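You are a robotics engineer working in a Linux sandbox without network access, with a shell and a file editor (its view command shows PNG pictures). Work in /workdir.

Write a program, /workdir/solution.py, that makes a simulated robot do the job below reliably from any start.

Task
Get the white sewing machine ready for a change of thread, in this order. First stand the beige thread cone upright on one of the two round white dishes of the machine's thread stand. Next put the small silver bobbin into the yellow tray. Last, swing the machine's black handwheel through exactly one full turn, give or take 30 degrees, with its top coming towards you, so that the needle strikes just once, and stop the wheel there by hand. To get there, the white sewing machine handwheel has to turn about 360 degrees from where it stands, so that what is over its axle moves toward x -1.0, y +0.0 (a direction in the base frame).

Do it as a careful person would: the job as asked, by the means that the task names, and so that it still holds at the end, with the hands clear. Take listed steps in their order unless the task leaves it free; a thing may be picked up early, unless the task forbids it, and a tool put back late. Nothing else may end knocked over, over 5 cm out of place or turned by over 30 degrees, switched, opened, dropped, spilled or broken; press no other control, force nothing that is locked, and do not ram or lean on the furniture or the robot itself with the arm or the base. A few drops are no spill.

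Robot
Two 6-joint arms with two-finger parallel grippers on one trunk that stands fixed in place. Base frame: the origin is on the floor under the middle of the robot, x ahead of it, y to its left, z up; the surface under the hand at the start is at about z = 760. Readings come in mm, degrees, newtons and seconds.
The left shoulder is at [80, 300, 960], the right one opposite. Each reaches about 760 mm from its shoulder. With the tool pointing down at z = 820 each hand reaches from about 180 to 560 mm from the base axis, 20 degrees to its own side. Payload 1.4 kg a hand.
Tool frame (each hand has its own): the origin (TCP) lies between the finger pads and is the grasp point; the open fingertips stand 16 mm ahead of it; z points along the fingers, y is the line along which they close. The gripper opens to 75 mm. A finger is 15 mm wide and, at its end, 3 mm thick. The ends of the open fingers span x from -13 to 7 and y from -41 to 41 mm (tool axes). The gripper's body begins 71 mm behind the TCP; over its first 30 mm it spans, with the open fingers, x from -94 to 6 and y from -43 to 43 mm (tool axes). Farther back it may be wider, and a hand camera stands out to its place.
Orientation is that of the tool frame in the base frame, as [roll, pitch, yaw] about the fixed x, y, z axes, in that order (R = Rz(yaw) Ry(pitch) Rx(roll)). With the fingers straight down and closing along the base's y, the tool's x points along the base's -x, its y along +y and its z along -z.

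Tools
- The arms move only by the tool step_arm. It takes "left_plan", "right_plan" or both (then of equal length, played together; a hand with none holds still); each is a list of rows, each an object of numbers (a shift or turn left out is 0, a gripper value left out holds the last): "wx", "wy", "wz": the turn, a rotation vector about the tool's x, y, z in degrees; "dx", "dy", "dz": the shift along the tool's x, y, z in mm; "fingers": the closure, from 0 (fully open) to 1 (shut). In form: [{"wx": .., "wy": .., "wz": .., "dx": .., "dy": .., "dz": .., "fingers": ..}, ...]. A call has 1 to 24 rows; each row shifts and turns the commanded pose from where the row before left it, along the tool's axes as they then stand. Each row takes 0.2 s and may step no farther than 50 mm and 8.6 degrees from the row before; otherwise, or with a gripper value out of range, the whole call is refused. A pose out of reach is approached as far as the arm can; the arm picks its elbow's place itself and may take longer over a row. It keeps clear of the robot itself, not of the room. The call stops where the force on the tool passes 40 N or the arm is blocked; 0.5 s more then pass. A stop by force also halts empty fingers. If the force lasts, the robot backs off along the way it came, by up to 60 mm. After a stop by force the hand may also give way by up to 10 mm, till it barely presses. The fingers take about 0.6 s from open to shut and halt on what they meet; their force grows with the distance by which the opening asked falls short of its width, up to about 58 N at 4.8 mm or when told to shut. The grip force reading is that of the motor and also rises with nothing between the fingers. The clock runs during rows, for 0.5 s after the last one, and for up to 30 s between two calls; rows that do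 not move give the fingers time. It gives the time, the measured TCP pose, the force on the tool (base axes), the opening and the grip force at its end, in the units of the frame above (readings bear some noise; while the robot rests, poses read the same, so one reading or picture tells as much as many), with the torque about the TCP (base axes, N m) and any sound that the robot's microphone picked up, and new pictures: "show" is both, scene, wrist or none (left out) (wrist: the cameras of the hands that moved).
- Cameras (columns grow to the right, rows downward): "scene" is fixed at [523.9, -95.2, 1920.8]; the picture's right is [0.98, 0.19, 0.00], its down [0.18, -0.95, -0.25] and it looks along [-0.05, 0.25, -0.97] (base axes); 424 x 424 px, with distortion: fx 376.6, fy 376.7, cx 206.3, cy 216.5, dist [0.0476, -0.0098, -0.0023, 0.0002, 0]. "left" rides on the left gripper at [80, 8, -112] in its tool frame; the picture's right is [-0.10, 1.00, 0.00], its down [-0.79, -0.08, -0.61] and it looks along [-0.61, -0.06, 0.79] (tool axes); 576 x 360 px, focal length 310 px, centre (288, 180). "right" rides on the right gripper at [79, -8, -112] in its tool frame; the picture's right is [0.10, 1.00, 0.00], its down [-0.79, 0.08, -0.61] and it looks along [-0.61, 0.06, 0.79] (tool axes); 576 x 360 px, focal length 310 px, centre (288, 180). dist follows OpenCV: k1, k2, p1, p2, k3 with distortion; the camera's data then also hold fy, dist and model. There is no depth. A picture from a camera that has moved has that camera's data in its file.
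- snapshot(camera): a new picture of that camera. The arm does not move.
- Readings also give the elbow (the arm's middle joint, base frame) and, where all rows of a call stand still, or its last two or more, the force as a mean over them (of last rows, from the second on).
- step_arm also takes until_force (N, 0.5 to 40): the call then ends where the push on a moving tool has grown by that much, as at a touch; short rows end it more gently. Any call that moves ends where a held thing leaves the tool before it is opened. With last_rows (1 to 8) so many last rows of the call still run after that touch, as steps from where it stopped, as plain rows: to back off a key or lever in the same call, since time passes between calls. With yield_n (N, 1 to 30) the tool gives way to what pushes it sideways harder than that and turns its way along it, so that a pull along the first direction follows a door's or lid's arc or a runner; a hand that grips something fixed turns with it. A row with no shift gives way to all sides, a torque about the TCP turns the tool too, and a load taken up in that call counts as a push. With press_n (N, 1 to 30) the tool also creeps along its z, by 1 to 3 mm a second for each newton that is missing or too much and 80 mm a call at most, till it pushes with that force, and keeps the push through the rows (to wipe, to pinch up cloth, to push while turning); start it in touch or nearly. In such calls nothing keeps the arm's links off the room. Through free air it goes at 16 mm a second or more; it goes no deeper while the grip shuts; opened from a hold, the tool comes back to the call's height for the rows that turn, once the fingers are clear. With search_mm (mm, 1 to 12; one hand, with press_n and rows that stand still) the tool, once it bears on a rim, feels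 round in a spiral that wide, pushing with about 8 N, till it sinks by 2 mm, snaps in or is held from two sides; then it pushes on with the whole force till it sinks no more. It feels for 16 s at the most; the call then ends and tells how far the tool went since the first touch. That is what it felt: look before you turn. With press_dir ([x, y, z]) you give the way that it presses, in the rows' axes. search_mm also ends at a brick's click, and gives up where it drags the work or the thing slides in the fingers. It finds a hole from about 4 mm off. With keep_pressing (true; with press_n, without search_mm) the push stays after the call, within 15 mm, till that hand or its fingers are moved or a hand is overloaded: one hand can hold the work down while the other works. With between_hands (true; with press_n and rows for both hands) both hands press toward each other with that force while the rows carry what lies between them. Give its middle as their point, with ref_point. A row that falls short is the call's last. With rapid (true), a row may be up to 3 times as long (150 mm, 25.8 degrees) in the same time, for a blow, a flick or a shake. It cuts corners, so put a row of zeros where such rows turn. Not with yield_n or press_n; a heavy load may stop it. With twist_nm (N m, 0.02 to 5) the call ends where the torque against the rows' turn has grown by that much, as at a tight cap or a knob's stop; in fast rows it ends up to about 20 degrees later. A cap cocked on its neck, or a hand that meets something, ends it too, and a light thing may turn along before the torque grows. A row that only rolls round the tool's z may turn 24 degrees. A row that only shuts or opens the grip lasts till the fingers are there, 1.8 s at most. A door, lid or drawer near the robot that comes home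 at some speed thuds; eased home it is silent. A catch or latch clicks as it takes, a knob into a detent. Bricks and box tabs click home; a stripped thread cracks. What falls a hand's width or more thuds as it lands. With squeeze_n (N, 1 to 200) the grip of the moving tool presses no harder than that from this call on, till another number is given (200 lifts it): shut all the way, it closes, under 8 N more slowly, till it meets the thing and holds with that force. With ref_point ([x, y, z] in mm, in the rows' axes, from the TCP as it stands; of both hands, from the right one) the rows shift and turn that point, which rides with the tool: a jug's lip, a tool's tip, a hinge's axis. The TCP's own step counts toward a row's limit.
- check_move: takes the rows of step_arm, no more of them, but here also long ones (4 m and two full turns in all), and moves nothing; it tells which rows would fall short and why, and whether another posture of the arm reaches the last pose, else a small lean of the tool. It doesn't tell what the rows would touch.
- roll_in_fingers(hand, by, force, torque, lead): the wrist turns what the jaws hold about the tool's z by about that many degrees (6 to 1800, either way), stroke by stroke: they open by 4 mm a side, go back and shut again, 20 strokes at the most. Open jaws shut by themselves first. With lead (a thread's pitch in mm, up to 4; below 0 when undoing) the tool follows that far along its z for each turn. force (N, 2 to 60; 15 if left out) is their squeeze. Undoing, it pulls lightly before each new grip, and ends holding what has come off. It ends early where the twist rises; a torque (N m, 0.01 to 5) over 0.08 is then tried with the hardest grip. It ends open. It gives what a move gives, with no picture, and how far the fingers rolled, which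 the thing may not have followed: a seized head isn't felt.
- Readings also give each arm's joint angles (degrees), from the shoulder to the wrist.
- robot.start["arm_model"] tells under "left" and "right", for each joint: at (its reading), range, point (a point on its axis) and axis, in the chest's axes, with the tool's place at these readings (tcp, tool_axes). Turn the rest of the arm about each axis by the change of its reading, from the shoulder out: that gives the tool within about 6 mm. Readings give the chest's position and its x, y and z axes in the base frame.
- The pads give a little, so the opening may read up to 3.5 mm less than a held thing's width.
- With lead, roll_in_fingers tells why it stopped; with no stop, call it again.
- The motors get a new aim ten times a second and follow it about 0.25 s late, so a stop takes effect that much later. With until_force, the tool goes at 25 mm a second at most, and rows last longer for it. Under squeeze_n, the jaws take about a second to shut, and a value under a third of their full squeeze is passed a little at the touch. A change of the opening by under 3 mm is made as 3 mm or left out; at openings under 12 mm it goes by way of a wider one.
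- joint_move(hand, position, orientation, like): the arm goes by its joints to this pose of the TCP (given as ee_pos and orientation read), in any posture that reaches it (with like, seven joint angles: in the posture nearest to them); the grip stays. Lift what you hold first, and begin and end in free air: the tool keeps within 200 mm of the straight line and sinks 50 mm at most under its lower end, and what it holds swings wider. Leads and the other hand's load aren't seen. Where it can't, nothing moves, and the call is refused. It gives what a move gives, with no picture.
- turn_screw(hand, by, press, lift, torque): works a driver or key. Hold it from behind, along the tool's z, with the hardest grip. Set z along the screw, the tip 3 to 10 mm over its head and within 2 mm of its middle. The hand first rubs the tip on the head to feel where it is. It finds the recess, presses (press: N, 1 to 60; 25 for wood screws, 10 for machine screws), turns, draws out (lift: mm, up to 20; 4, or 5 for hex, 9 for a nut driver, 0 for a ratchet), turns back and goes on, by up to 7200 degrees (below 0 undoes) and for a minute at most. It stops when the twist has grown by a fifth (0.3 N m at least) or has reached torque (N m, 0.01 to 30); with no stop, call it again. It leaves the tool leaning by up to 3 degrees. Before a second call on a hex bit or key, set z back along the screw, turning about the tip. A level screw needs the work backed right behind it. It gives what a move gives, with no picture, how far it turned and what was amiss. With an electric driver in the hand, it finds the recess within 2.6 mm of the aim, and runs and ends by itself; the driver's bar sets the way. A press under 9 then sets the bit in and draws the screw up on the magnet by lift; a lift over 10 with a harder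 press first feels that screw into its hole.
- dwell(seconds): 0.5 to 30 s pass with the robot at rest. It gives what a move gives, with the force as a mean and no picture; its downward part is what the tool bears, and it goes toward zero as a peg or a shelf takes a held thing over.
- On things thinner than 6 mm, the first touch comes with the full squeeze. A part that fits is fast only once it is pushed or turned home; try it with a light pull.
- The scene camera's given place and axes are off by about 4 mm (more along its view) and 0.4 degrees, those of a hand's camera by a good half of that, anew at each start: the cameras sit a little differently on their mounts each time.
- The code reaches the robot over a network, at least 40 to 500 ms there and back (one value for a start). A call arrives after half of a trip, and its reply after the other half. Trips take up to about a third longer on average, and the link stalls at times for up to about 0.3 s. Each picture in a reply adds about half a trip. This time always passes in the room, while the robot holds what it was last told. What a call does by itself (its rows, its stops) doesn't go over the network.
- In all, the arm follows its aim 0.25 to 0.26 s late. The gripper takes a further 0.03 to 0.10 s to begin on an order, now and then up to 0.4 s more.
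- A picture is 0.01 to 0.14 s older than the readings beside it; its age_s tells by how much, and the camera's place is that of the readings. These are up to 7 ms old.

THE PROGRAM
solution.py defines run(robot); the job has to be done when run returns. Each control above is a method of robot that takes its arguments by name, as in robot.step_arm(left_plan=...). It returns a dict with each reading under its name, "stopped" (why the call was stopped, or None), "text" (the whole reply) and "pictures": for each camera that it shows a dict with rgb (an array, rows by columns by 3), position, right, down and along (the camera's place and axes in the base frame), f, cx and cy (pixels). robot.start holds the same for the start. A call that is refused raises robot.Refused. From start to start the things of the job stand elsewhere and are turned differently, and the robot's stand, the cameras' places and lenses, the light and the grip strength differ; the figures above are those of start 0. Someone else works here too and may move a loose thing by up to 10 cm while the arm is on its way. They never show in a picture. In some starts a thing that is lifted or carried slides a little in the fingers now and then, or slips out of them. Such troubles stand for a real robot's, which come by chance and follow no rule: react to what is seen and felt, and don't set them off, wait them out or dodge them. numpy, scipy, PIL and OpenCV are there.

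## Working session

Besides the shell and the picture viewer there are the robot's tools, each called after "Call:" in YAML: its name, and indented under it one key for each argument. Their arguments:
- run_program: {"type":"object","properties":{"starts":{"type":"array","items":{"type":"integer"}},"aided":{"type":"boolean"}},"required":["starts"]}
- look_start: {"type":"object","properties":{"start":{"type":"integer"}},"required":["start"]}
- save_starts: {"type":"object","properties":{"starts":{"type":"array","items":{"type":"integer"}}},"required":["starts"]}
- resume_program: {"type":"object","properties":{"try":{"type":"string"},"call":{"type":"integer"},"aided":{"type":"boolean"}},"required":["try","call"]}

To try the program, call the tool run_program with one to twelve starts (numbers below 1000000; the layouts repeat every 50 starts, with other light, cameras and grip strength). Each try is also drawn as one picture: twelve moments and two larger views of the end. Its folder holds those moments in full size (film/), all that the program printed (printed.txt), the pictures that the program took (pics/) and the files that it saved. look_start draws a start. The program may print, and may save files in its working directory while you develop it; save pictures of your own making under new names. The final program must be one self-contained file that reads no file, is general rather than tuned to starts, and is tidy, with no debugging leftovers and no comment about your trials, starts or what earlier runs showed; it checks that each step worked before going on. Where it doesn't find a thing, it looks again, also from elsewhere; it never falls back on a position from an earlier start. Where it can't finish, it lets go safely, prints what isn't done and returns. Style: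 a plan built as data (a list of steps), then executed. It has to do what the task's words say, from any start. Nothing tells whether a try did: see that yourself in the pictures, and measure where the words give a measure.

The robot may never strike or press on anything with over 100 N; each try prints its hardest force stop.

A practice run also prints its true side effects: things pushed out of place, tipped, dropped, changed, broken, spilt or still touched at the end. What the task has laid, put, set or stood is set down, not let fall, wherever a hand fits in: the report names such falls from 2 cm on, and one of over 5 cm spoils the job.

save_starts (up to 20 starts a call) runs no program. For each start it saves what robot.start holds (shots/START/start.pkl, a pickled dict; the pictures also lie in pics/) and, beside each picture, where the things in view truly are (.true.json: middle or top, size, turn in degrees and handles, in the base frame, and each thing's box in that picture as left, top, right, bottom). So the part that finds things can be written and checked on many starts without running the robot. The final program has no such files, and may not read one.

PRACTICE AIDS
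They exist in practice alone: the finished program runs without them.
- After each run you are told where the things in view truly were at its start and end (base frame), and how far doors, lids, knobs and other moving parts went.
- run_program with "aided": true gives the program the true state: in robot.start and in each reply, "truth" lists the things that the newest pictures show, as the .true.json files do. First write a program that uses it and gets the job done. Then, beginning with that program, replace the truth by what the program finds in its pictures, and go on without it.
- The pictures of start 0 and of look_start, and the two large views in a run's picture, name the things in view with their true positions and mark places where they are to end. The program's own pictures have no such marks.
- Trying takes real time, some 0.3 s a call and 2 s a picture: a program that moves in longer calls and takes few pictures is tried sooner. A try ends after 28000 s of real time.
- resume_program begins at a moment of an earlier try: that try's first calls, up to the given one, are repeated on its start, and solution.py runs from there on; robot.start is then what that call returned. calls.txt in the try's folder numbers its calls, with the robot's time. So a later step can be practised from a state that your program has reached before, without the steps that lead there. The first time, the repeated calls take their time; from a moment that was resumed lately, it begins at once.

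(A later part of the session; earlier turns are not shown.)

```bash
cd /workdir; cat src/d_find.py src/e_room.py
```

```text
# ---------------------------------------------------------------- finding the loose things and the wheel
# A part is a convex shape, the channel in which its outline shows, and whether that rises or falls outward.

CONE_PARTS = ((rims(CONE_FOOT), "greenness", -1), (rims(CONE_THREAD), "colour", 0), (rims(CONE_TIP), "greenness", -1))
CONE_PATCHES = tuple((part[0], channel, -1) for part, channel in zip(CONE_PARTS, ("deep green", "thread", "deep green")))
BOBBIN_PARTS = ((rims(((0.0, BOBBIN_RADIUS), (BOBBIN_HEIGHT, BOBBIN_RADIUS))), "light", 0),)
TRAY_PARTS = ((np.vstack([ring((x * (TRAY_SIZE[0] / 2 - inset - 8), y * (TRAY_SIZE[1] / 2 - inset - 8), z), 8, 8)
                          for x in (-1, 1) for y in (-1, 1) for inset, z in ((3, 0), (0, TRAY_SIZE[2]))]),
               "yellowness", -1),)
WHEEL_PARTS = ((np.vstack([ring((0, y, 0), r, 32, axis=1) for y, r in WHEEL_PROFILE]), "light", 1),)


def table_spots(machine, pitch):
    """A grid of places on the near part of the table and on the machine's bed."""
    spots = np.column_stack(combinations(np.arange(TABLE[0] + 4, TABLE[1], pitch), np.arange(TABLE[2] + 4, 450, pitch),
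                                         [TABLE_TOP]))
    spots[(spots[:, 0] > BED[0]) & (spots[:, 0] < BED[1]) & (spots[:, 1] > BED[2]), 2] = BED_TOP
    return apply(machine, spots)


def patch(middle, reach, pitch):
    """A level grid of places round a point."""
    steps = np.arange(-reach, reach + 0.01, pitch)
    return middle + np.column_stack(combinations(steps, steps, [0.0]))


def silhouette(view, parts, pose):
    """Strokes round each part as the view sees it, in the thing's own frame, without those behind other parts."""
    hulls = [view.project(apply(pose, points)).astype(np.float32) for points, _, _ in parts]
    starts, ends, owners = [], [], []
    for owner, ((points, _, _), pixels) in enumerate(zip(parts, hulls)):
        order = cv2.convexHull(pixels, returnPoints=False).ravel()
        loop = np.append(order, order[0])
        run = np.concatenate([[0], np.cumsum(length(np.diff(pixels[loop], axis=0)))])
        marks = np.linspace(0, run[-1], int(np.clip(run[-1] / 3, 16, 90)), endpoint=False)
        here, ahead = (np.column_stack([np.interp(marks + lead, run, points[loop, k]) for k in range(3)])
                       for lead in (0.0, 0.2))
        others = [apply(pose, p) for k, (p, _, _) in enumerate(parts) if k != owner]
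        free = sample(view.shape_mask(others).astype(np.float32), view.project(apply(pose, here))) < 0.99
        starts.append(here[free])
        ends.append(ahead[free])
        owners.append(np.full(free.sum(), owner))
    return np.vstack(starts), np.vstack(ends), np.concatenate(owners)


def fit_thing(view, parts, pose, spread, reaches, pivot_height=0.0):
    """Lay a thing's outline on the picture. The spread is that of its shifts and turns along the base's axes."""
    pivot, strokes = apply(pose, [pivot_height * UP])[0], {}

    def moved(p):
        return shift(pivot + p[:3]) @ twist(p[3:]) @ shift(-pivot) @ pose

    def outline(p, renew=False):
        if renew:
            strokes["starts"], strokes["ends"], strokes["owners"] = silhouette(view, parts, moved(p))
        pixels = view.project(apply(moved(p), strokes["starts"]))
        return pixels, normals_of(pixels, view.project(apply(moved(p), strokes["ends"])))

    def find_edges(pixels, normals, reach):
        offsets, steepness = np.zeros((2, len(pixels)))
        for owner, (_, channel, sign) in enumerate(parts):
            mine = strokes["owners"] == owner
            offsets[mine], steepness[mine] = nearest_edges(view.channels[channel], pixels[mine], normals[mine], reach, sign)
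        clear = view.shows(pixels + (reach + 1) * normals) & view.shows(pixels - (reach + 1) * normals)
        return offsets, clear * np.maximum(ramp(steepness, 0.005, 0.035), 1e-3)

    best, share = fit_outline(outline, find_edges, spread, reaches)
    return moved(best), share


def lying(azimuth):
    """Pose of a cone on its side whose tip points along the azimuth, from the point under its middle."""
    slope = np.degrees(np.arctan2(CONE_FOOT[1][1] - CONE_THREAD[1][1], CONE_THREAD[1][0] - CONE_FOOT[1][0]))
    return turn(2, azimuth) @ shift([-70.0, 0.0, CONE_FOOT[1][1]]) @ turn(1, 90.0 + slope)


def cone_likeness(view, poses):
    """How well, from 0 to 1, the colours of the picture fit the cone at each pose."""
    feet, axes = poses[:, :3, 3], poses[:, :3, 2]
    sideways = np.cross(axes, feet + 70 * axes - view.eye)
    sideways /= np.maximum(length(sideways)[:, None], 1e-6)

    def mean(channel, spots, unseen):
        heights, offsets = np.array(spots, float).T
        pixels = view.project(feet[:, None] + heights[:, None] * axes[:, None] + offsets[:, None] * sideways[:, None])
        return np.where(view.shows(pixels), sample(view.channels[channel], pixels), unseen).mean(axis=1)

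    thread = mean("beige", [(h, s * (21 - h / 18)) for h in (30, 50, 70, 90, 115) for s in (-1, 1)], 0.4)
    beside = mean("beige", [(h, s * (37 - h / 16)) for h in (40, 70, 100, 125) for s in (-1, 1)], 0.3)
    tip = mean("green", [(142, -5), (142, 5), (146, 0)], 0.4)
    foot = mean("green", [(5, -32), (5, 32)], 0.4)
    return (np.sqrt(thread * (tip + foot) / 2) + thread - 0.5 * beside) / 2


def find_cone(view, machine):
    """The cone's pose on the table, the bed or a dish, upright or lying; None if it does not show."""
    spots = np.vstack([table_spots(machine, 6.0)] + [patch(dish, 48, 6) for dish in apply(machine, DISHES)])
    beige = cv2.dilate(blur(view.channels["beige"] * ~view.covered, 1.0), np.ones((13, 13)))
    upright = shift(spots[sample(beige, view.project(spots + 70 * UP)) > 0.4])
    fallen = shift(spots[sample(beige, view.project(spots + 28 * UP)) > 0.4])[::2]
    poses = np.concatenate([upright, (fallen[:, None] @ lying(np.arange(0.0, 360.0, 12.0))).reshape(-1, 4, 4)])
    if not len(poses):
        return None
    scores = cone_likeness(view, poses) + 0.03 * poses[:, 2, 2]
    pose = poses[np.argmax(scores)]
    if scores.max() < 0.5:
        return None
    return fit_thing(view, CONE_PARTS, pose, (6, 6, 0.5, 0.1, 0.1, 0.1 if pose[2, 2] > 0.9 else 6), (3, 2, 2))[0]


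def sight_cone(view, guess, leaning):
    """The cone's pose from close by, found by its green tip and within about `leaning` degrees of the guess; or None."""
    starts, found = [guess], []
    labels = cv2.connectedComponents((view.channels["deep green"] > 0.5).astype(np.uint8))[1]
    for label in np.flatnonzero(np.bincount(labels.ravel())[1:] > 150) + 1:
        rays = view.rays(np.argwhere(labels == label)[:, ::-1])
        middle = rays.mean(axis=0)
        sideways = np.cross(middle, guess[:3, 2])
        distance = 2 * CONE_TIP[0][1] / np.ptp(rays @ sideways / length(sideways))
        if 90 < distance < 420:
            starts.append(shift(view.eye + distance * middle - apply(guess, [(0, 0, 139)])[0]) @ guess)
    for pose in starts:
        inside = view.project(apply(pose, np.column_stack(combinations((-12, 0, 12), (-12, 0, 12), (70, 85, 100)))))
        inside = inside[view.shows(inside)]
        if len(inside) < 6 or sample(view.channels["beige"], inside).mean() < 0.4:
            continue
        hue = np.median(sample(view.channels["hue"], inside), axis=0)
        view.channels["thread"] = ramp(-length(blur(view.channels["hue"], 0.8) - hue), -0.14, -0.04)
        pose = fit_thing(view, CONE_PATCHES, pose, (12, 12, 12, *[leaning] * 3), (12, 8, 5), 120.0)[0]
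        pose, share = fit_thing(view, CONE_PARTS, pose, (4, 4, 4, *[leaning / 2] * 3), (3, 2, 2), 120.0)
        tip = view.project(apply(pose, [(0, 0, 141)]))
        if share > 0.55 and sample(view.channels["deep green"], tip)[0] > 0.2:
            found.append((share, pose))
    return max(found, key=lambda item: item[0])[1] if found else None


def find_tray(view, machine):
    """The tray's pose on the table, its x along its long side; None if it does not show."""
    spots = table_spots(machine, 7.0)
    hidden = view.covered | view.shape_mask(machine_shapes(machine))
    yellow = view.channels["yellow"] * ~hidden
    reach = int(60 * np.median(view.scale(spots))) * 2 + 1
    spots = spots[sample(cv2.dilate(blur(yellow, 2.0), np.ones((reach, reach))), view.project(spots)) > 0.6]
    if not len(spots):
        return None
    poses = (shift(spots)[:, None] @ turn(2, np.arange(0.0, 180.0, 7.5))).reshape(-1, 4, 4)
    inside = np.column_stack(combinations(np.linspace(-66, 66, 6), np.linspace(-36, 36, 4), [12.0]))
    outside = np.array([(x, y, 12.0) for x in (-60, -20, 20, 60) for y in (-56, 56)]
                       + [(x, y, 12.0) for x in (-86, 86) for y in (-30, 0, 30)])
    evidence = np.where(hidden, 0.5, yellow).astype(np.float32)
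    scores = (sample(evidence, view.project(apply(poses, inside))).mean(axis=1)
              - 0.5 * sample(yellow, view.project(apply(poses, outside))).mean(axis=1))
    if scores.max() < 0.6:
        return None
    return fit_thing(view, TRAY_PARTS, poses[np.argmax(scores)], (8, 8, 0.5, 0.1, 0.1, 8), (4, 3, 2))[0]


def bobbin_likeness(view, spots):
    """How clearly, from 0 to 1, a colourless disc of the bobbin's size shows on each spot."""
    rim = ring((0, 0, BOBBIN_HEIGHT), BOBBIN_RADIUS, 20)
    width = np.clip(1.5 * np.median(view.scale(spots)), 1.0, 3.0)
    tones = np.log(blur(view.colours, 0.6 * width))
    starts = spots[:, None] + rim
    support = edge_support(view, tones, starts, starts + np.cross(UP, rim) / BOBBIN_RADIUS, width, faint=0.03)
    opposite = np.minimum(support, np.roll(support, 10, axis=1))
    middle = sample(tones, view.project(spots[:, None] + rim * (0.5, 0.5, 1))).mean(axis=1)
    return (support.mean(axis=1) + opposite.mean(axis=1)) / 2 * ramp(-np.ptp(middle, axis=1), -0.5, -0.25)


def find_bobbins(view, spots, count=3):
    """The likeliest places of the bobbin among the spots, as (likeness, place), best first."""
    spots = spots[view.shows(view.project(spots + BOBBIN_HEIGHT * UP))]
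    found = []
    scores = bobbin_likeness(view, spots) if len(spots) else np.zeros(0)
    while len(found) < count and scores.size and scores.max() > 0.1:
        close = patch(spots[np.argmax(scores)], 3, 0.5)
        fine = bobbin_likeness(view, close)
        found.append((fine.max(), close[np.argmax(fine)]))
        scores[length(spots - found[-1][1]) < 25] = 0
    return sorted(found, key=lambda item: -item[0])


def sight_wheel(view, guess, reach):
    """The frame of the wheel's face, no farther than `reach` from the guess; None if it does not show."""
    steps = np.arange(-reach, reach + 0.1, 3.0)
    poses = guess @ shift(np.column_stack(combinations(steps, steps[::2], steps)))

    def lightness(radius):
        pixels = view.project(apply(poses, ring((0, 3, 0), radius, 24, axis=1)))
        return np.where(view.shows(pixels), ramp(sample(view.channels["light"], pixels), 0.25, 0.55), 0.4).mean(axis=1)

    pose = poses[np.argmax(lightness(WHEEL_RADIUS + 6) - lightness(WHEEL_RADIUS - 5) - lightness(WHEEL_RADIUS - 20))]
    pose, share = fit_thing(view, WHEEL_PARTS, pose, (reach / 3, reach / 4, reach / 3, 1, 0.1, 1), (10, 7, 5, 3, 2))
    return shift(pose[:3, 3] - guess[:3, 3]) @ guess if share > 0.6 else None


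def spoke(angles, radii):
    """Points on the wheel's face; the angle runs from its top toward the operator."""
    angles = np.radians(angles)
    return np.stack([-radii * np.sin(angles), 0 * radii * angles, radii * np.cos(angles)], axis=-1)


def find_mark(view, wheel):
    """The angle of the white mark on the wheel's face, or None."""
    angles = np.arange(0.0, 360.0)
    pixels = view.project(apply(wheel, spoke(angles[:, None], np.arange(29.0, 47.0, 2.0)) - (0, 1, 0)))
    shown, light = view.shows(pixels), sample(view.channels["light"], pixels)
    flanks = [(np.roll(shown, k, axis=0), np.roll(light, k, axis=0)) for k in (-13, 13)]
    shown = shown & flanks[0][0] & flanks[1][0]
    contrast = (shown * ramp(light - np.maximum(flanks[0][1], flanks[1][1]), 0.15, 0.45)).sum(axis=1)
    contrast = ndimage.gaussian_filter1d(contrast / np.maximum(shown.sum(axis=1), 4), 3.0, mode="wrap")
    return angles[np.argmax(contrast)] if contrast.max() > 0.45 else None


def fingertip_offset(view, tool, opening):
    """The shift of a hand camera that puts the fingertips where its picture shows them against a light ground."""
    tips = apply(tool, [(4.5, side * (opening / 2 + 2.3), FINGERTIP) for side in (-1, 1)])
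    misses = []
    for column, row in view.project(tips):
        left, top = int(column) - 18, int(row) - 18
        window = view.channels["light"][top:top + 37, left:left + 37]
        ground, finger = np.median(window[:4]), window[-4:].min()
        if window[:4].min() < 0.75 * ground or finger > 0.5 * ground:
            return None
        rows, columns = np.nonzero(window < (ground + finger) / 2)
        misses.append((left + columns[rows <= rows.min() + 2].mean() - column, top + rows.min() - row))
    return -np.append(np.mean(misses, axis=0), 0) / view.scale(tips).mean() if np.ptp(misses, axis=0).max() < 9 else None


# ---------------------------------------------------------------- keeping clear of the room

ROOMY = 45.0  # the gap that a travelling arm likes to keep


def box_gaps(points, box):
    x, y, z = (np.abs(points[..., k] - (box[2 * k] + box[2 * k + 1]) / 2) - (box[2 * k + 1] - box[2 * k]) / 2
               for k in range(3))
    outside = np.sqrt(np.maximum(x, 0) ** 2 + np.maximum(y, 0) ** 2 + np.maximum(z, 0) ** 2)
    return outside + np.minimum(np.maximum(np.maximum(x, y), z), 0)


def post_gaps(points, post):
    x, y, radius, bottom, top = post
    out = np.hypot(points[..., 0] - x, points[..., 1] - y) - radius
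    up = np.abs(points[..., 2] - (bottom + top) / 2) - (top - bottom) / 2
    return np.hypot(np.maximum(out, 0), np.maximum(up, 0)) + np.minimum(np.maximum(out, up), 0)


def ball_gaps(points, balls):
    """Gaps to a cluster of balls; far from it, those to one ball round them all."""
    middle = balls[:, :3].mean(axis=0)
    gaps = length(points - middle) - np.max(length(balls[:, :3] - middle) + balls[:, 3])
    near = gaps < 2 * ROOMY
    gaps[near] = (spatial.distance.cdist(points[near], balls[:, :3]) - balls[:, 3]).min(axis=1)
    return gaps


class Room:
    """Named obstacles, each a gap function, a frame and the shapes that stand in that frame."""

    def __init__(self, machine):
        self.obstacles = {"table": (box_gaps, machine, [(-3000, 3000, -3000, 3000, 0, TABLE_TOP)]),
                          "bench": (box_gaps, machine, [CLUTTER]),
                          "machine": (box_gaps, machine, MACHINE_BOXES),
                          "wheel": (box_gaps, machine, WHEEL_BOXES),
                          "stand": (post_gaps, machine, STAND_POSTS),
                          "dishes": (post_gaps, machine, DISH_POSTS),
                          "trunk": (box_gaps, np.eye(4), TRUNK_BOXES)}

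    def put_balls(self, name, *clusters):
        self.obstacles[name] = (ball_gaps, np.eye(4), [balls for balls in clusters if len(balls)])

    def put_box(self, name, frame, size):
        self.obstacles[name] = (box_gaps, frame, [(-size[0] / 2, size[0] / 2, -size[1] / 2, size[1] / 2, 0, size[2])])

    def remove(self, name):
        self.obstacles.pop(name, None)

    def gaps(self, hand, joints, opening, load=None, touching=()):
        """Each of the arm's balls' gap to the nearest obstacle. Fingers and load may touch the named ones."""
        centres, radii = arm_balls(hand, joints, opening, load)
        nearest = np.full(centres.shape[:-1], 999.0)
        for name, (gaps_to, frame, shapes) in self.obstacles.items():
            if name != hand:
                counted = slice(SHOULDER_BALLS, BALLS_BEFORE_FINGERS if name in touching else None)
                points = apply(inverse(frame), centres[..., counted, :])
                for shape in shapes:
                    nearest[..., counted] = np.minimum(nearest[..., counted], gaps_to(points, shape))
        return nearest - radii

    def ease(self, hand, poses, opening, load=None, touching=()):
        """How comfortably the arm takes each row of poses: 1 with room to spare, 0 or less where it cannot."""
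        joints = solve_joints(hand, poses)
        ease = np.minimum(joint_room(joints).min(axis=-1) / 18.0, 1.0)
        reachable = ease > 0
        gaps = self.gaps(hand, joints[reachable], opening, load, touching).min(axis=(-2, -1))
        ease[reachable] = np.minimum(ease[reachable], gaps / 35.0)
        return ease

    def route(self, hand, start, goal, opening, load=None):
        """A smooth path of joint angles that keeps clear, found by refining random bends of the straight one."""
        shares = np.linspace(0, 1, 36)[:, None]
        straight = start + shares * (goal - start)
        bumps = np.hstack([special.comb(4, k) * shares ** k * (1 - shares) ** (4 - k) for k in (1, 2, 3)])
        ends = np.array([start, goal])
        end_gaps, end_centres = self.gaps(hand, ends, opening, load), arm_balls(hand, ends, opening, load)[0]

        def judge(bends):
            paths = straight + bumps @ bends
            centres, gaps = arm_balls(hand, paths, opening, load)[0], self.gaps(hand, paths, opening, load)
            wanted = np.minimum(ROOMY, np.minimum(*(end_gaps[k] + 0.3 * length(centres - end_centres[k]) for k in (0, 1))))
            lack = np.maximum(wanted - gaps, 0).max(axis=-1)
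            strain = np.maximum(np.minimum(4.0, joint_room(ends).min()) - joint_room(paths), 0)
            travel = length(np.diff(centres, axis=1)).max(axis=-1).sum(axis=-1)
            costs = travel + 2.0 * (lack ** 2).mean(axis=1) ** 0.5 * 20 + 300.0 * strain.mean(axis=1)
            if load is not None:
                uprights = tool_pose(hand, paths)[..., 2, :3]
                costs += 600.0 * length(uprights - uprights[:, :1]).max(axis=1)
            clear = (gaps > np.minimum(0.4 * wanted, wanted - 4.0)).all(axis=(1, 2)) & (strain.max(axis=1) < 2)
            return costs + 1000.0 * ~clear, clear, lack.max(axis=1)

        dice, best = np.random.default_rng(0), np.zeros((1, 3, 6))
        _, clear, lack = judge(best)
        for spread in (45.0, 90.0):
            if clear[0] and (lack[0] < 6 or spread > 45):
                break
            middle, spread = np.zeros((3, 6)), np.full((3, 6), spread) * (0.7, 0.7, 1, 1, 0.6, 0.3)
            for _ in range(10):
                bends = np.concatenate([best[:1], middle + spread * dice.standard_normal((90, 3, 6))])
                costs, clear, lack = judge(bends)
                order = np.argsort(costs)[:12]
                best, clear, lack = bends[order], clear[order], lack[order]
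                middle, spread = best.mean(axis=0), 0.7 * best.std(axis=0) + 0.25 * spread
        if not clear[0]:
            raise Trouble(f"the {hand} arm has no clear way")
        return straight + bumps @ best[0]
```

```bash
cd /workdir; cat src/f_motion.py src/g_job.py src/h_cone.py
```

```text
# ---------------------------------------------------------------- moving the arms

PARKED = np.array([0.0, -15.0, 105.0, 78.0, 90.0, 0.0])


class Arm:
    """One arm. Its joints are springy: it is told its `target` angles, plus a `trim`, plus what its `push` takes."""

    def __init__(self, rig, hand):
        self.rig, self.hand = rig, hand
        self.load = None
        self.restart()

    def restart(self):
        self.command, self.target, self.trim, self.push = self.pose, self.joints, np.zeros(6), np.zeros(3)

    def reading(self, name):
        return self.rig.readings[f"{self.hand}_{name}"]

    @property
    def joints(self):
        return np.array(self.reading("joint angles"))[[0, 1, 3, 4, 5, 6]]

    @property
    def pose(self):
        roll, pitch, yaw = self.reading("orientation")
        return shift(self.reading("ee_pos")) @ turn(2, yaw) @ turn(1, pitch) @ turn(0, roll)

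    @property
    def opening(self):
        return self.reading("opening")

    @property
    def aimed(self):
        return tool_pose(self.hand, self.target)

    def step(self, rows, **options):
        reply = self.rig.call("step_arm", **{f"{self.hand}_plan": rows}, **options)
        if reply["stopped"] or "out of reach" in reply["text"]:
            self.restart()
            raise Trouble(reply["stopped"] or f"the {self.hand} arm fell short")

    def play(self, commands, pace):
        """Go through commanded joint angles in rows of about `pace` mm, starting and ending softly."""
        commands = np.clip(commands, JOINT_LIMITS[0] + (1, 1, 16, 1, 1, 1), JOINT_LIMITS[1] - 1)
        commands = np.vstack([solve_joints(self.hand, self.command), commands])
        commands = commands[np.isfinite(commands).all(axis=1)]
        poses = np.concatenate([self.command[None], tool_pose(self.hand, commands)])
        hops = inverse(poses[:-1]) @ poses[1:]
        run = np.cumsum(np.maximum(length(hops[:, :3, 3]), 6.0 * length(rotvec_of(hops))) + 1e-6)
        shares = np.linspace(0, 1, int(1.3 * run[-1] / pace) + 2)[1:]
        marks = run[-1] * (shares + np.sin(np.pi * shares / 2) ** 2) / 2
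        poses = tool_pose(self.hand, np.column_stack([np.interp(marks, run, column) for column in commands.T]))
        for first in range(0, len(poses), 24):
            batch = poses[first:first + 24]
            hops = inverse(np.concatenate([self.command[None], batch[:-1]])) @ batch
            self.step([dict(zip(("dx", "dy", "dz", "wx", "wy", "wz"), map(float, row)))
                       for row in np.hstack([hops[:, :3, 3], rotvec_of(hops)])])
            self.command = batch[-1]

    def follow(self, path, pace, push=None):
        """Go along a path of joint angles while the push changes evenly, or as given for each point."""
        if not (joint_room(path) > -8).all():
            raise Trouble(f"the {self.hand} arm cannot reach")
        pushes = push if np.ndim(push) == 2 else np.linspace(self.push, self.push if push is None else push, len(path))
        self.target, self.push = path[-1], pushes[-1]
        self.play(path + self.trim + spring(self.hand, path, pushes), pace)

    def travel(self, pose):
        """Go to a pose by a way that keeps clear of everything."""
        goal = solve_joints(self.hand, pose)
        if joint_room(goal) < -4:
            raise Trouble(f"the {self.hand} arm cannot reach")
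        path = self.rig.room_now().route(self.hand, self.target, goal, self.opening, self.load)
        self.trim = np.zeros(6)
        self.follow(path, 34.0)

    def slide(self, pose, pace=12.0, push=None):
        """Go to a pose in a straight line."""
        self.follow(solve_joints(self.hand, blend(self.aimed, pose, np.linspace(0, 1, 12))), pace, push)

    def settle(self, tolerance=2.0):
        """Make up for friction and sag till the tool is where it is meant to be."""
        for _ in range(4):
            miss = inverse(self.aimed) @ self.pose
            if length(miss[:3, 3]) < tolerance and length(rotvec_of(miss)) < 2.0:
                return
            self.trim = np.clip(self.trim + 0.8 * (self.target - self.joints), -5.0, 5.0)
            self.follow(self.target[None], 8.0)

    def lower_to_touch(self, depth):
        """Lower the tool bit by bit till it is held up; tells whether it was, within the depth."""
        heights = [self.pose[2, 3]]
        for _ in range(int(depth / 6) + 3):
            self.slide(shift(-6 * UP) @ self.aimed)
            heights.append(self.pose[2, 3])
            if len(heights) > 3 and heights[-3] - heights[-1] < 3 and heights[-1] > self.aimed[2, 3] + 9:
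                return True
        return False

    def rest(self, push=(0.0, 0.0, 0.0)):
        """Aim at where the tool is, so that it bears nothing and does not spring away on letting go."""
        self.trim, self.push = np.zeros(6), np.array(push, float)
        self.follow(self.joints[None], 10.0)

    def fingers(self, opening, squeeze=200.0):
        self.step([{"fingers": float(np.clip(1.0 - opening / WIDEST, 0, 1))}], squeeze_n=squeeze)

    def park(self):
        """Fold the arm up where it hides least of the table from the scene camera."""
        room, view = self.rig.room_now(), self.rig.overview
        if room.gaps(self.hand, self.target, self.opening).min() < -10 and self.aimed[2, 3] < 990:
            self.slide(shift((1000 - self.aimed[2, 3]) * UP) @ self.aimed @ turn(1, -10.0), 25.0)
        options = PARKED - np.outer((10, 35, 60, 85), np.eye(6)[0])
        pixels = view.project(table_spots(self.rig.machine, 30.0))
        hidden = [sample(view.ball_mask(*arm_balls(self.hand, joints, WIDEST)).astype(np.float32), pixels).sum()
                  for joints in options]
        best = options[np.argmin(hidden + 2.0 * np.arange(len(options)))]
        if np.abs(best - self.target).max() > 1:
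            self.travel(tool_pose(self.hand, best))


class Rig:
    """The robot: its arms, its cameras, its newest readings and the room round it."""

    def __init__(self, robot):
        self.robot, self.readings = robot, robot.start
        self.arms = {hand: Arm(self, hand) for hand in HANDS}
        self.camera_fixes = {camera: np.eye(4) for camera in ("scene", *HANDS)}
        self.machine = self.room = self.overview = None

    def call(self, control, **arguments):
        try:
            reply = getattr(self.robot, control)(**arguments)
        except self.robot.Refused as refusal:
            raise Trouble(f"the robot refused: {refusal}") from refusal
        self.readings = {**self.readings, **reply}
        return reply

    def room_now(self):
        for hand, arm in self.arms.items():
            self.room.put_balls(hand, *np.array_split(np.column_stack(arm_balls(hand, arm.joints, arm.opening)), 8))
        return self.room

    def look(self, camera):
        """A new picture in which whatever the robot itself hides is marked as covered."""
        view = View(self.call("snapshot", camera=camera)["pictures"][camera])
        view.pose = view.pose @ self.camera_fixes[camera]
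        for hand, arm in self.arms.items():
            if hand == camera:
                view.covered |= view.shape_mask([apply(arm.pose, shape) for shape in gripper_shapes(arm.opening)], 8)
            else:
                view.covered |= view.ball_mask(*arm_balls(hand, arm.joints, arm.opening))
        return view

    def park(self):
        for arm in self.arms.values():
            arm.park()


# ---------------------------------------------------------------- the job's state and the survey

class Job:
    """What is known about the things, and which arm is at work."""

    def __init__(self, robot):
        self.rig = Rig(robot)
        self.arm = None
        self.cone = self.tray = self.bobbin = None
        self.bobbin_guesses = []
        self.drift = np.zeros(3)     # from where the scene camera sees the cone to where the hand finds it
        self.lean = np.eye(4)        # how an upright thing seems to lean to the hand at work
        self.hold = None             # the pose of the held thing in the tool's frame
        self.mark, self.turned = None, 0.0

    def note(self, tag, **kw):  # DEV
        self.rig.robot.note(tag, hand=self.arm and self.arm.hand, fixes=dict(self.rig.camera_fixes), M=self.rig.machine, **kw)  # DEV

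    def use(self, hand):
        """Put an arm to work and the other one out of the way."""
        for other in set(HANDS) - {hand}:
            self.rig.arms[other].park()
        self.arm = self.rig.arms[hand]
        return self.arm


def locate_machine(job):
    rig = job.rig
    rig.camera_fixes["scene"] = np.eye(4)
    for _ in range(3):
        view = rig.look("scene")
        found = find_machine(view)
        if found is not None:
            rig.machine, rig.camera_fixes["scene"] = found[0], inverse(view.pose) @ found[1]
            view.pose, rig.room = found[1], Room(found[0])
            return take_stock(job, view)
    raise Trouble("the sewing machine does not show")


def take_stock(job, view):
    """Note where the loose things are in a scene picture, and keep clear of them."""
    rig = job.rig
    rig.overview = view
    job.cone, job.tray = find_cone(view, rig.machine), find_tray(view, rig.machine)
    if job.cone is not None:
        rig.room.put_balls("cone", placed(job.cone, CONE_BALLS))
        view.covered = view.covered | view.shape_mask([apply(job.cone, part[0]) for part in CONE_PARTS], 1)
    if job.tray is not None:
        rig.room.put_box("tray", job.tray, TRAY_SIZE)
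    view.covered = view.covered | view.shape_mask(machine_shapes(rig.machine))
    job.bobbin_guesses = [place for _, place in find_bobbins(view, table_spots(rig.machine, 3.0), 4)]
    if job.bobbin_guesses:
        rig.room.put_box("bobbin", shift(job.bobbin_guesses[0]), (2 * BOBBIN_RADIUS, 2 * BOBBIN_RADIUS, BOBBIN_HEIGHT))
    job.note("stock", cone=job.cone, tray=job.tray, bobbin=job.bobbin_guesses[0])  # DEV


def survey(job):
    job.rig.park()
    take_stock(job, job.rig.look("scene"))


def park_arms(job):
    job.rig.park()


# ---------------------------------------------------------------- the cone

GRIP_HEIGHT, CONE_WEIGHT = 108.0, 2.4
AZIMUTHS = np.arange(-130.0, 131.0, 10.0)
PICK_STAGES = ((95.0, 35.0, 20.0), (45.0, 6.0, 4.0), (0.0, 0.0))  # (back, up, nod) from the grip
PLACE_STAGES = ((0.0, 35.0), (0.0, 0.0), (75.0, 15.0))


def side_grip(azimuth, dip):
    """The tool's pose in the frame of an upright cone."""
    return shift(GRIP_HEIGHT * UP) @ aim(azimuth, dip) @ shift([0, 0, 2.0])


def staged(poses, stages):
    return np.stack([backed(poses, *stage) for stage in stages], axis=-3)


def best_placing(job, hand, hold, lean):
    """The easiest tool pose that stands the held cone on a dish, and its ease.

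    At the end of the arm's reach the cone may be a little short of the middle and tipped back.
    """
    dish, azimuth, tip, short = combinations((0, 1), AZIMUTHS, (0.0, 3.0, 6.0, 9.0, 12.0), (0.0, 5.0, 10.0))
    level_hold = hold @ turn(2, heading(inverse(hold)[:3, 2]))
    feet = shift(apply(job.rig.machine, DISHES)[dish] + job.drift) @ turn(2, azimuth) @ shift(np.outer(short, (-1, 0, 0)))
    poses = feet @ lean @ turn(1, -tip) @ inverse(level_hold)
    ease = job.rig.room_now().ease(hand, staged(poses, PLACE_STAGES), WIDEST)
    sideways = np.abs(wrap(azimuth - heading(feet[:, :3, 3] - ARM_BASE[hand])))
    scores = np.minimum(ease, 0.7) - 0.025 * tip - 0.01 * short - 0.001 * sideways
    return poses[np.argmax(scores)], scores.max()


def choose_cone_grip(job):
    options = []
    job.rig.room.remove("cone")
    for hand in HANDS:
        for dip in (10.0, 13.0, 16.0, 20.0):
            grips = shift(job.cone[:3, 3]) @ side_grip(AZIMUTHS, dip)
            sideways = np.abs(wrap(AZIMUTHS - heading(job.cone[:3, 3] - ARM_BASE[hand])))
            picking = job.rig.room_now().ease(hand, staged(grips, PICK_STAGES), WIDEST) - 0.001 * sideways
            placing = best_placing(job, hand, inverse(side_grip(0.0, dip)), np.eye(4))[1]
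            options.append((min(picking.max(), placing + 0.2) + 0.2 * (picking.max() + placing), hand,
                            AZIMUTHS[np.argmax(picking)], dip))
    job.rig.room.put_balls("cone", placed(job.cone, CONE_BALLS))
    job.note("cone grip", best=max(options)[0], which=max(options)[1], az=max(options)[2], dip=max(options)[3])  # DEV
    if max(options)[0] < 0:
        raise Trouble("neither arm reaches both the cone and a dish")
    return max(options)[1:]


def take_cone(job):
    if job.cone is None:
        raise Trouble("the cone does not show")
    if job.cone[2, 2] < 0.9:
        raise Trouble("the cone lies on its side")
    job.drift = np.zeros(3)
    hand, azimuth, dip = choose_cone_grip(job)
    arm, rig, grip, cone = job.use(hand), job.rig, side_grip(azimuth, dip), shift(job.cone[:3, 3])
    arm.travel(backed(cone @ grip, *PICK_STAGES[0]))
    for stage, leaning, tolerance in zip(PICK_STAGES, (2.0, 4.0, 2.0), (45.0, 18.0, 14.0)):
        arm.slide(backed(cone @ grip, *stage))
        arm.settle(3.0)
        seen = sight_cone(rig.look(hand), cone, leaning)
        job.note("cone seen", leaning=leaning, cone=cone, seen=seen, lean=seen is not None and np.degrees(seen[:2, 2]))  # DEV
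        if seen is None or length(apply(seen, [GRIP_HEIGHT * UP]) - apply(cone, [GRIP_HEIGHT * UP])) > tolerance:
            raise Trouble("the cone is not where it was")
        cone = seen
    arm.slide(cone @ grip)
    arm.settle()
    arm.fingers(0.0, 30.0)
    seen = sight_cone(rig.look(hand), cone, 2.0)
    job.note("cone gripped", cone=cone, seen=seen, opening=arm.opening)  # DEV
    if not 36 < arm.opening < 54:
        raise Trouble("the fingers missed the cone")
    job.drift = (apply(cone, [70 * UP]) - apply(job.cone, [70 * UP]))[0] * (1, 1, 0)
    job.lean = turn(2, -azimuth) @ shift(-cone[:3, 3]) @ cone @ turn(2, azimuth)
    job.hold = inverse(arm.pose) @ (cone if seen is None else seen)
    arm.load = placed(job.hold, CONE_BALLS)
    rig.room.remove("cone")
    arm.slide(arm.aimed, push=CONE_WEIGHT * UP)
    arm.slide(backed(arm.aimed, 8.0, 30.0))
    arm.settle(5.0)
    check_cone_hold(job)


def check_cone_hold(job):
    """See that the cone is still in the fingers, and how it sits there."""
    arm = job.arm
    seen = sight_cone(job.rig.look(arm.hand), arm.pose @ job.hold, 6.0)
    job.note("cone held", cone=arm.pose @ job.hold, seen=seen, opening=arm.opening, hold=seen is not None and apply(inverse(arm.pose) @ seen, [GRIP_HEIGHT * UP])[0], turn=seen is not None and rotvec_of(inverse(arm.pose) @ seen @ inverse(job.hold)))  # DEV
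    if arm.opening < 12:
        raise Trouble("the cone slipped out of the fingers")
    if seen is not None:
        job.hold = inverse(arm.pose) @ seen
        arm.load = placed(job.hold, CONE_BALLS)


def stand_cone(job):
    arm, rig = job.arm, job.rig
    for _ in range(3):
        hold = job.hold
        place, ease = best_placing(job, arm.hand, hold, job.lean)
        job.note("placing", place=place, ease=ease, tilt=np.degrees((place @ hold)[:2, 2]), drift=job.drift)  # DEV
        arm.travel(backed(place, *PLACE_STAGES[0]))
        arm.settle(4.0)
        check_cone_hold(job)
        if length(job.hold[:3, 3] - hold[:3, 3]) < 10:
            break
    arm.slide(backed(place, 0.0, 14.0))
    if not arm.lower_to_touch(45.0):
        raise Trouble("the cone did not meet the dish")
    arm.rest(-0.5 * UP)
    job.note("cone down", miss=arm.pose[:3, 3] - place[:3, 3], opening=arm.opening)  # DEV
    rig.room.put_balls("cone", placed(arm.pose @ job.hold, CONE_BALLS))
    arm.fingers(0.0, 4.0)
    arm.fingers(WIDEST)
    arm.load = job.hold = None
    arm.slide(backed(arm.pose, *PLACE_STAGES[2]), push=np.zeros(3))


def cone_stands_on_dish(job):
    if job.cone is None or job.cone[2, 2] < 0.9:
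        return False
    misses = job.cone[:3, 3] - apply(job.rig.machine, DISHES)
    return bool(np.any((length(misses[:, :2]) < 30) & (np.abs(misses[:, 2]) < 20)))
```

```bash
cd /workdir; cat src/i_bobbin.py src/j_wheel.py src/k_run.py; cat dev/build.py dev/harness.py dev/logs.py
```

```text
# ---------------------------------------------------------------- the bobbin

PINCH = shift([3.0, 0.0, -FINGERTIP + 5.0])  # from the middle of the pinched bobbin to the tool
BOBBIN_OPENING = 56.0


def top_grips(place, azimuths, dips):
    return shift(place + 7.0 * UP) @ aim(azimuths, dips) @ PINCH


def best_top_grip(job, hand, place, dip, opening):
    azimuths = np.arange(-180.0, 180.0, 10.0)
    grips = top_grips(place, azimuths, dip)
    stages = staged(grips, ((0, 0), (0, 30), (0, 70)))
    room = job.rig.room_now()
    ease = room.ease(hand, stages, opening, touching=("table", "tray", "bobbin"))
    ease -= 0.001 * np.abs(wrap(azimuths - heading(place - ARM_BASE[hand])))
    return ease.max(), azimuths[np.argmax(ease)]


def choose_bobbin_grip(job, place):
    options = []
    for hand in HANDS:
        for dip in (90.0, 80.0, 70.0, 60.0, 50.0):
            picking, azimuth = best_top_grip(job, hand, place, dip, BOBBIN_OPENING)
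            laying = best_top_grip(job, hand, job.tray[:3, 3], dip, 40.0)[0]
            options.append((min(picking, laying, 0.7) - 0.005 * abs(dip - 80), hand, azimuth, dip))
    job.note("bobbin grip", best=max(options)[0], which=max(options)[1], az=max(options)[2], dip=max(options)[3])  # DEV
    if max(options)[0] < -0.15:
        raise Trouble("neither arm reaches both the bobbin and the tray")
    return max(options)[1:]


def sight_bobbin(job, place, reach):
    view = job.rig.look(job.arm.hand)
    found = find_bobbins(view, patch(place, reach, 1.5), 2)
    job.note("bobbin seen", guess=place, seen=found[0][1] if found else None, scores=[f[0] for f in found])  # DEV
    return found[0][1] if found and found[0][0] > 0.55 else None


def take_bobbin(job):
    if job.tray is None or not job.bobbin_guesses:
        raise Trouble("the tray or the bobbin does not show")
    place = job.bobbin_guesses[0]
    hand, azimuth, dip = choose_bobbin_grip(job, place)
    arm, rig = job.use(hand), job.rig
    arm.travel(backed(top_grips(place, azimuth, dip), 0, 70.0))
    arm.fingers(BOBBIN_OPENING)
    arm.settle(4.0)
    offset = fingertip_offset(rig.look(hand), arm.pose, arm.opening)
    job.note("mount", offset=offset)  # DEV
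    if offset is not None:
        rig.camera_fixes[hand] = rig.camera_fixes[hand] @ shift(offset)
    for height, reach in ((70.0, 45.0), (28.0, 18.0)):
        arm.slide(backed(top_grips(place, azimuth, dip), 0, height))
        arm.settle()
        place = sight_bobbin(job, place, reach)
        if place is None:
            raise Trouble("the bobbin is not where it seemed to be")
    grip = top_grips(place, azimuth, dip)
    arm.slide(backed(grip, 0, 14.0))
    arm.settle(1.5)
    touched = arm.lower_to_touch(30.0)
    job.note("table", touched=touched, miss=arm.pose[:3, 3] - grip[:3, 3])  # DEV
    sight_bobbin(job, place, 15)
    arm.rest()
    arm.fingers(0.0, 20.0)
    job.note("bobbin gripped", opening=arm.opening)  # DEV
    arm.slide(backed(arm.aimed, 0, 50.0))
    rig.look(hand)
    job.note("bobbin lifted", opening=arm.opening)  # DEV
    if not 8 < arm.opening < 30:
        raise Trouble("the fingers missed the bobbin")
    job.dip = dip
    rig.room.remove("bobbin")


def lay_bobbin(job):
    arm, rig, tray = job.arm, job.rig, job.tray
    azimuth = best_top_grip(job, arm.hand, tray[:3, 3], job.dip, 40.0)[1]
    arm.travel(backed(top_grips(tray[:3, 3], azimuth, job.dip), 0, 70.0))
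    arm.settle(4.0)
    seen, share = fit_thing(rig.look(arm.hand), TRAY_PARTS, tray, (15, 15, 8, 4, 4, 6), (30, 20, 12, 8, 4, 3))
    job.note("tray seen", tray=tray, seen=seen, share=share, opening=arm.opening)  # DEV
    place = np.append(seen[:2, 3], tray[2, 3] + TRAY_FLOOR)
    arm.slide(backed(top_grips(place, azimuth, job.dip), 0, 14.0))
    arm.settle(3.0)
    touched = arm.lower_to_touch(30.0)
    job.note("tray floor", touched=touched, height=arm.pose[2, 3] - top_grips(place, azimuth, job.dip)[2, 3])  # DEV
    arm.rest()
    arm.fingers(42.0)
    arm.slide(backed(arm.aimed, 0, 70.0))
    arm.fingers(WIDEST)
    job.bobbin = sight_bobbin(job, place, 30.0)


def bobbin_lies_in_tray(job):
    return job.bobbin is not None


# ---------------------------------------------------------------- the handwheel
# The shut fingertips press on the wheel's face, a quarter turn from its white mark, and take it round like a crank.

CRANK_RADIUS, CRANK_LEAD = 37.0, 90.0
NAIL = np.array([-9.0, 0.0, FINGERTIP])  # the point of the fingertips that meets the wheel


def crank_poses(wheel, slant, angles, gap, radius=CRANK_RADIUS):
    return wheel @ shift(spoke(np.asarray(angles, float), radius) - (0, gap, 0)) @ slant @ shift(-NAIL)


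def choose_crank(job, wheel):
    """The hand, and its orientation in the wheel's frame, that go round most easily."""
    azimuths, dips = combinations(np.arange(45.0, 116.0, 5.0), (10.0, 15.0, 20.0, 25.0, 30.0))
    slants = aim(azimuths, dips)
    poses = np.stack([crank_poses(wheel, slants, angle, gap) for angle in range(0, 360, 45) for gap in (0.0, 60.0)], axis=1)
    options = []
    for hand in HANDS:
        ease = job.rig.room_now().ease(hand, poses, 0.0, touching=("wheel", "machine"))
        scores = np.minimum(ease, 0.8) - 0.006 * np.abs(azimuths - 80) - 0.01 * np.abs(dips - 20)
        options.append((scores.max(), hand, np.argmax(scores)))
    score, hand, best = max(options)
    job.note("crank", score=score, which=hand, az=azimuths[best], dip=dips[best])  # DEV
    if score < -0.3:
        raise Trouble("neither arm reaches the wheel")
    return hand, slants[best]


def read_wheel(job, wheel, reach, advance=0.0):
    """Look at the wheel and add up how far its mark has gone. Gives its frame and whether the mark showed."""
    view = job.rig.look(job.arm.hand)
    seen = sight_wheel(view, wheel, reach)
    mark = None if seen is None else find_mark(view, seen)
    if mark is not None:
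        if job.mark is not None:
            job.turned += wrap(mark - job.mark - advance / 2) + advance / 2
        job.mark = mark
    nail = apply(inverse(wheel if seen is None else seen) @ job.arm.pose, [NAIL])[0]  # DEV
    job.note("wheel", wheel=wheel, seen=seen, mark=mark, turned=job.turned, true=[x["now"] for x in job.rig.readings.get("truth", []) if "handwheel" in x["name"]], nail=[np.hypot(nail[0], nail[2]), np.degrees(np.arctan2(-nail[0], nail[2])) % 360, nail[1]])  # DEV
    return seen, mark is not None


def turn_wheel(job):
    wheel = job.rig.machine @ shift(WHEEL_FACE)
    hand, slant = choose_crank(job, wheel)
    arm = job.use(hand)
    arm.fingers(0.0, 15.0)
    arm.travel(crank_poses(wheel, slant, 45.0, 70.0, 30.0))
    arm.settle(4.0)
    wheel, marked = read_wheel(job, wheel, 36.0)
    if not marked:
        raise Trouble("the wheel's mark does not show")
    angle = job.mark + CRANK_LEAD
    arm.slide(crank_poses(wheel, slant, angle, 20.0), 20.0)
    arm.settle()
    wheel = read_wheel(job, wheel, 12.0)[0]
    arm.slide(crank_poses(wheel, slant, angle, 2.0))
    press = 13.0
    arm.slide(crank_poses(wheel, slant, angle, 0.0), push=press * wheel[:3, 1])
    unseen = 0.0
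    for _ in range(30):
        seen, marked = read_wheel(job, wheel, 9.0, unseen)
        wheel = wheel if seen is None else seen
        unseen = 0.0 if marked else unseen
        if job.turned + unseen > 357:
            break
        advance = np.clip(0.7 * (360 - job.turned - unseen), 4.0, 30.0)
        angles = angle + advance * np.linspace(0, 1, 7)[1:]
        pushes = (press * np.array([0, 1, 0]) + spoke(angles + 90, 2.0)) @ wheel[:3, :3].T
        arm.follow(solve_joints(hand, crank_poses(wheel, slant, angles, 0.0)), 6.0, pushes)
        angle, unseen = angles[-1], unseen + advance
    arm.rest(press * wheel[:3, 1])
    arm.slide(arm.aimed, push=np.zeros(3))
    arm.slide(shift(-30 * wheel[:3, 1]) @ arm.aimed)
    arm.slide(crank_poses(wheel, slant, 45.0, 70.0, 30.0), 20.0)
    read_wheel(job, wheel, 20.0)


def wheel_has_turned(job):
    return abs(job.turned - 360) < 12


# ---------------------------------------------------------------- the plan

Step = namedtuple("Step", "name actions is_done tries")

PLAN = [Step("find the sewing machine", (locate_machine, park_arms, locate_machine), lambda job: job.rig.room is not None, 1),
        Step("stand the thread cone on a dish", (take_cone, stand_cone, survey), cone_stands_on_dish, 3),
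        Step("put the bobbin into the tray", (take_bobbin, lay_bobbin), bobbin_lies_in_tray, 3),
        Step("turn the handwheel once", (turn_wheel, park_arms), wheel_has_turned, 2)]


def back_off(job):
    arm = job.arm
    if arm is not None:
        arm.restart() if False else None
        arm.load = job.hold = None
        arm.rest()
        arm.fingers(WIDEST)
        arm.slide(backed(arm.aimed, 50.0 * (arm.aimed[2, 2] > -0.6), 40.0))
    survey(job)


def carry_out(job, step):
    for _ in range(step.tries):
        if step.is_done(job):
            return True
        try:
            for action in step.actions:
                action(job)
        except Trouble as trouble:
            print(f"{step.name}: {trouble}")
            back_off(job)
    return step.is_done(job)


def run(robot):
    job = Job(robot)
    for number, step in enumerate(PLAN):
        if not carry_out(job, step):
            print("Not done:", "; ".join(later.name for later in PLAN[number:]))
            return
    print("Done.")
import glob,sys,re
def text(dev=True):
    s=''.join(open(f).read() for f in sorted(glob.glob('/workdir/src/?_*.py')))
    return s if dev else ''.join(l for l in s.splitlines(True) if not l.rstrip().endswith('# DEV'))
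if __name__=='__main__':
    open('/workdir/dev/S.py','w').write(text())
    if len(sys.argv)>1:
        if sys.argv[1]=='final': open('/workdir/solution.py','w').write(text(False))
        else:
            extra=open(sys.argv[2]).read() if len(sys.argv)>2 else ''
            open('/workdir/solution.py','w').write(text()+extra+"\n\nimport sys;sys.path.insert(0,'/workdir/dev')\nimport harness\nrun=harness.wrapped(run)\n")
"""dev only: logs every reply and builds solution.py"""
import pickle,time,traceback,numpy as np
class Logged:
    def __init__(s,robot): s._r=robot;s.start=robot.start;s.Refused=robot.Refused;s.log=[('start',{},robot.start)];s.notes=[]
    def __getattr__(s,name):
        f=getattr(s._r,name)
        def g(**kw):
            r=f(**kw);s.log.append((name,kw,r));return r
        return g
    def note(s,tag,**kw): s.notes.append((len(s.log)-1,tag,kw))
    def save(s): pickle.dump((s.log,s.notes),open('log.pkl','wb'))
def wrapped(run):
    def go(robot):
        np.set_printoptions(precision=1,suppress=True,linewidth=170)
        L=Logged(robot)
        try: run(L)
        except Exception: traceback.print_exc(limit=-4)
        finally: L.save()
    return go
import sys,glob,pickle;sys.path[:0]=['/workdir/dev']
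from wire import *
import S
from S import *
np.set_printoptions(precision=1,suppress=True,linewidth=170)
def logs(*runs):
    for n in runs:
        for f in sorted(glob.glob(f'/workdir/runs/{n:03d}_*/log.pkl')): yield (f.split('/')[-2],*pickle.load(open(f,'rb')))
def tool(r,h):
    ro,pi,ya=r[h+'_orientation'];return shift(r[h+'_ee_pos'])@turn(2,ya)@turn(1,pi)@turn(0,ro)
def joints(r,h): return np.array(r[h+'_joint angles'])[[0,1,3,4,5,6]]
def view_at(log,i,cam,fix=None):
    while cam not in (log[i][2].get('pictures') or {}): i-=1
    r={}
    for k in range(i+1): r.update(log[k][2])
    v=View(log[i][2]['pictures'][cam])
    if fix is not None: v.pose=v.pose@fix
    for h in HANDS:
        if h==cam: v.covered|=v.shape_mask([apply(tool(r,h),x) for x in gripper_shapes(r[h+'_opening'])],8)
        else: v.covered|=v.ball_mask(*arm_balls(h,joints(r,h),r[h+'_opening']))
    return v,r
def overlay(v,items,k=1,col=(255,0,0)):
    im=cv2.resize(v.rgb.astype('u1'),None,fx=k,fy=k,interpolation=cv2.INTER_CUBIC)
    for parts,pose in items:
        if pose is None: continue
        for x,y in (v.project(apply(pose,silhouette(v,parts,pose)[0]))+.5)*k-.5:
            if 0<=x<im.shape[1]-1 and 0<=y<im.shape[0]-1: im[int(round(y)),int(round(x))]=col
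    return im
def truth(r,name): return [x for x in r.get('truth',[]) if x['name']==name]
def show(v):
    if v is None or isinstance(v,(str,bool,np.bool_)): return str(v)
    if np.shape(v)==(4,4): v=v[:3,3]
    v=np.asarray(v,float)
    return ('%.2f'%v if abs(v)<2 else '%.1f'%v) if v.ndim==0 else '['+' '.join(show(x) for x in v)+']'
def story(log,notes,only=None):
    for i,tag,kw in notes:
        if only and not any(tag.startswith(o) for o in only): continue
        print(i,'%.0fs'%log[i][2].get('time',-1),tag,*[f'{k}={show(v)}' for k,v in kw.items() if k not in('hand','fixes','M')])
if __name__=='__main__':
    for name,log,notes in logs(*[int(a) for a in sys.argv[1:] if a.isdigit()]):
        print('==',name);story(log,notes,[a for a in sys.argv[1:] if not a.isdigit()])
```

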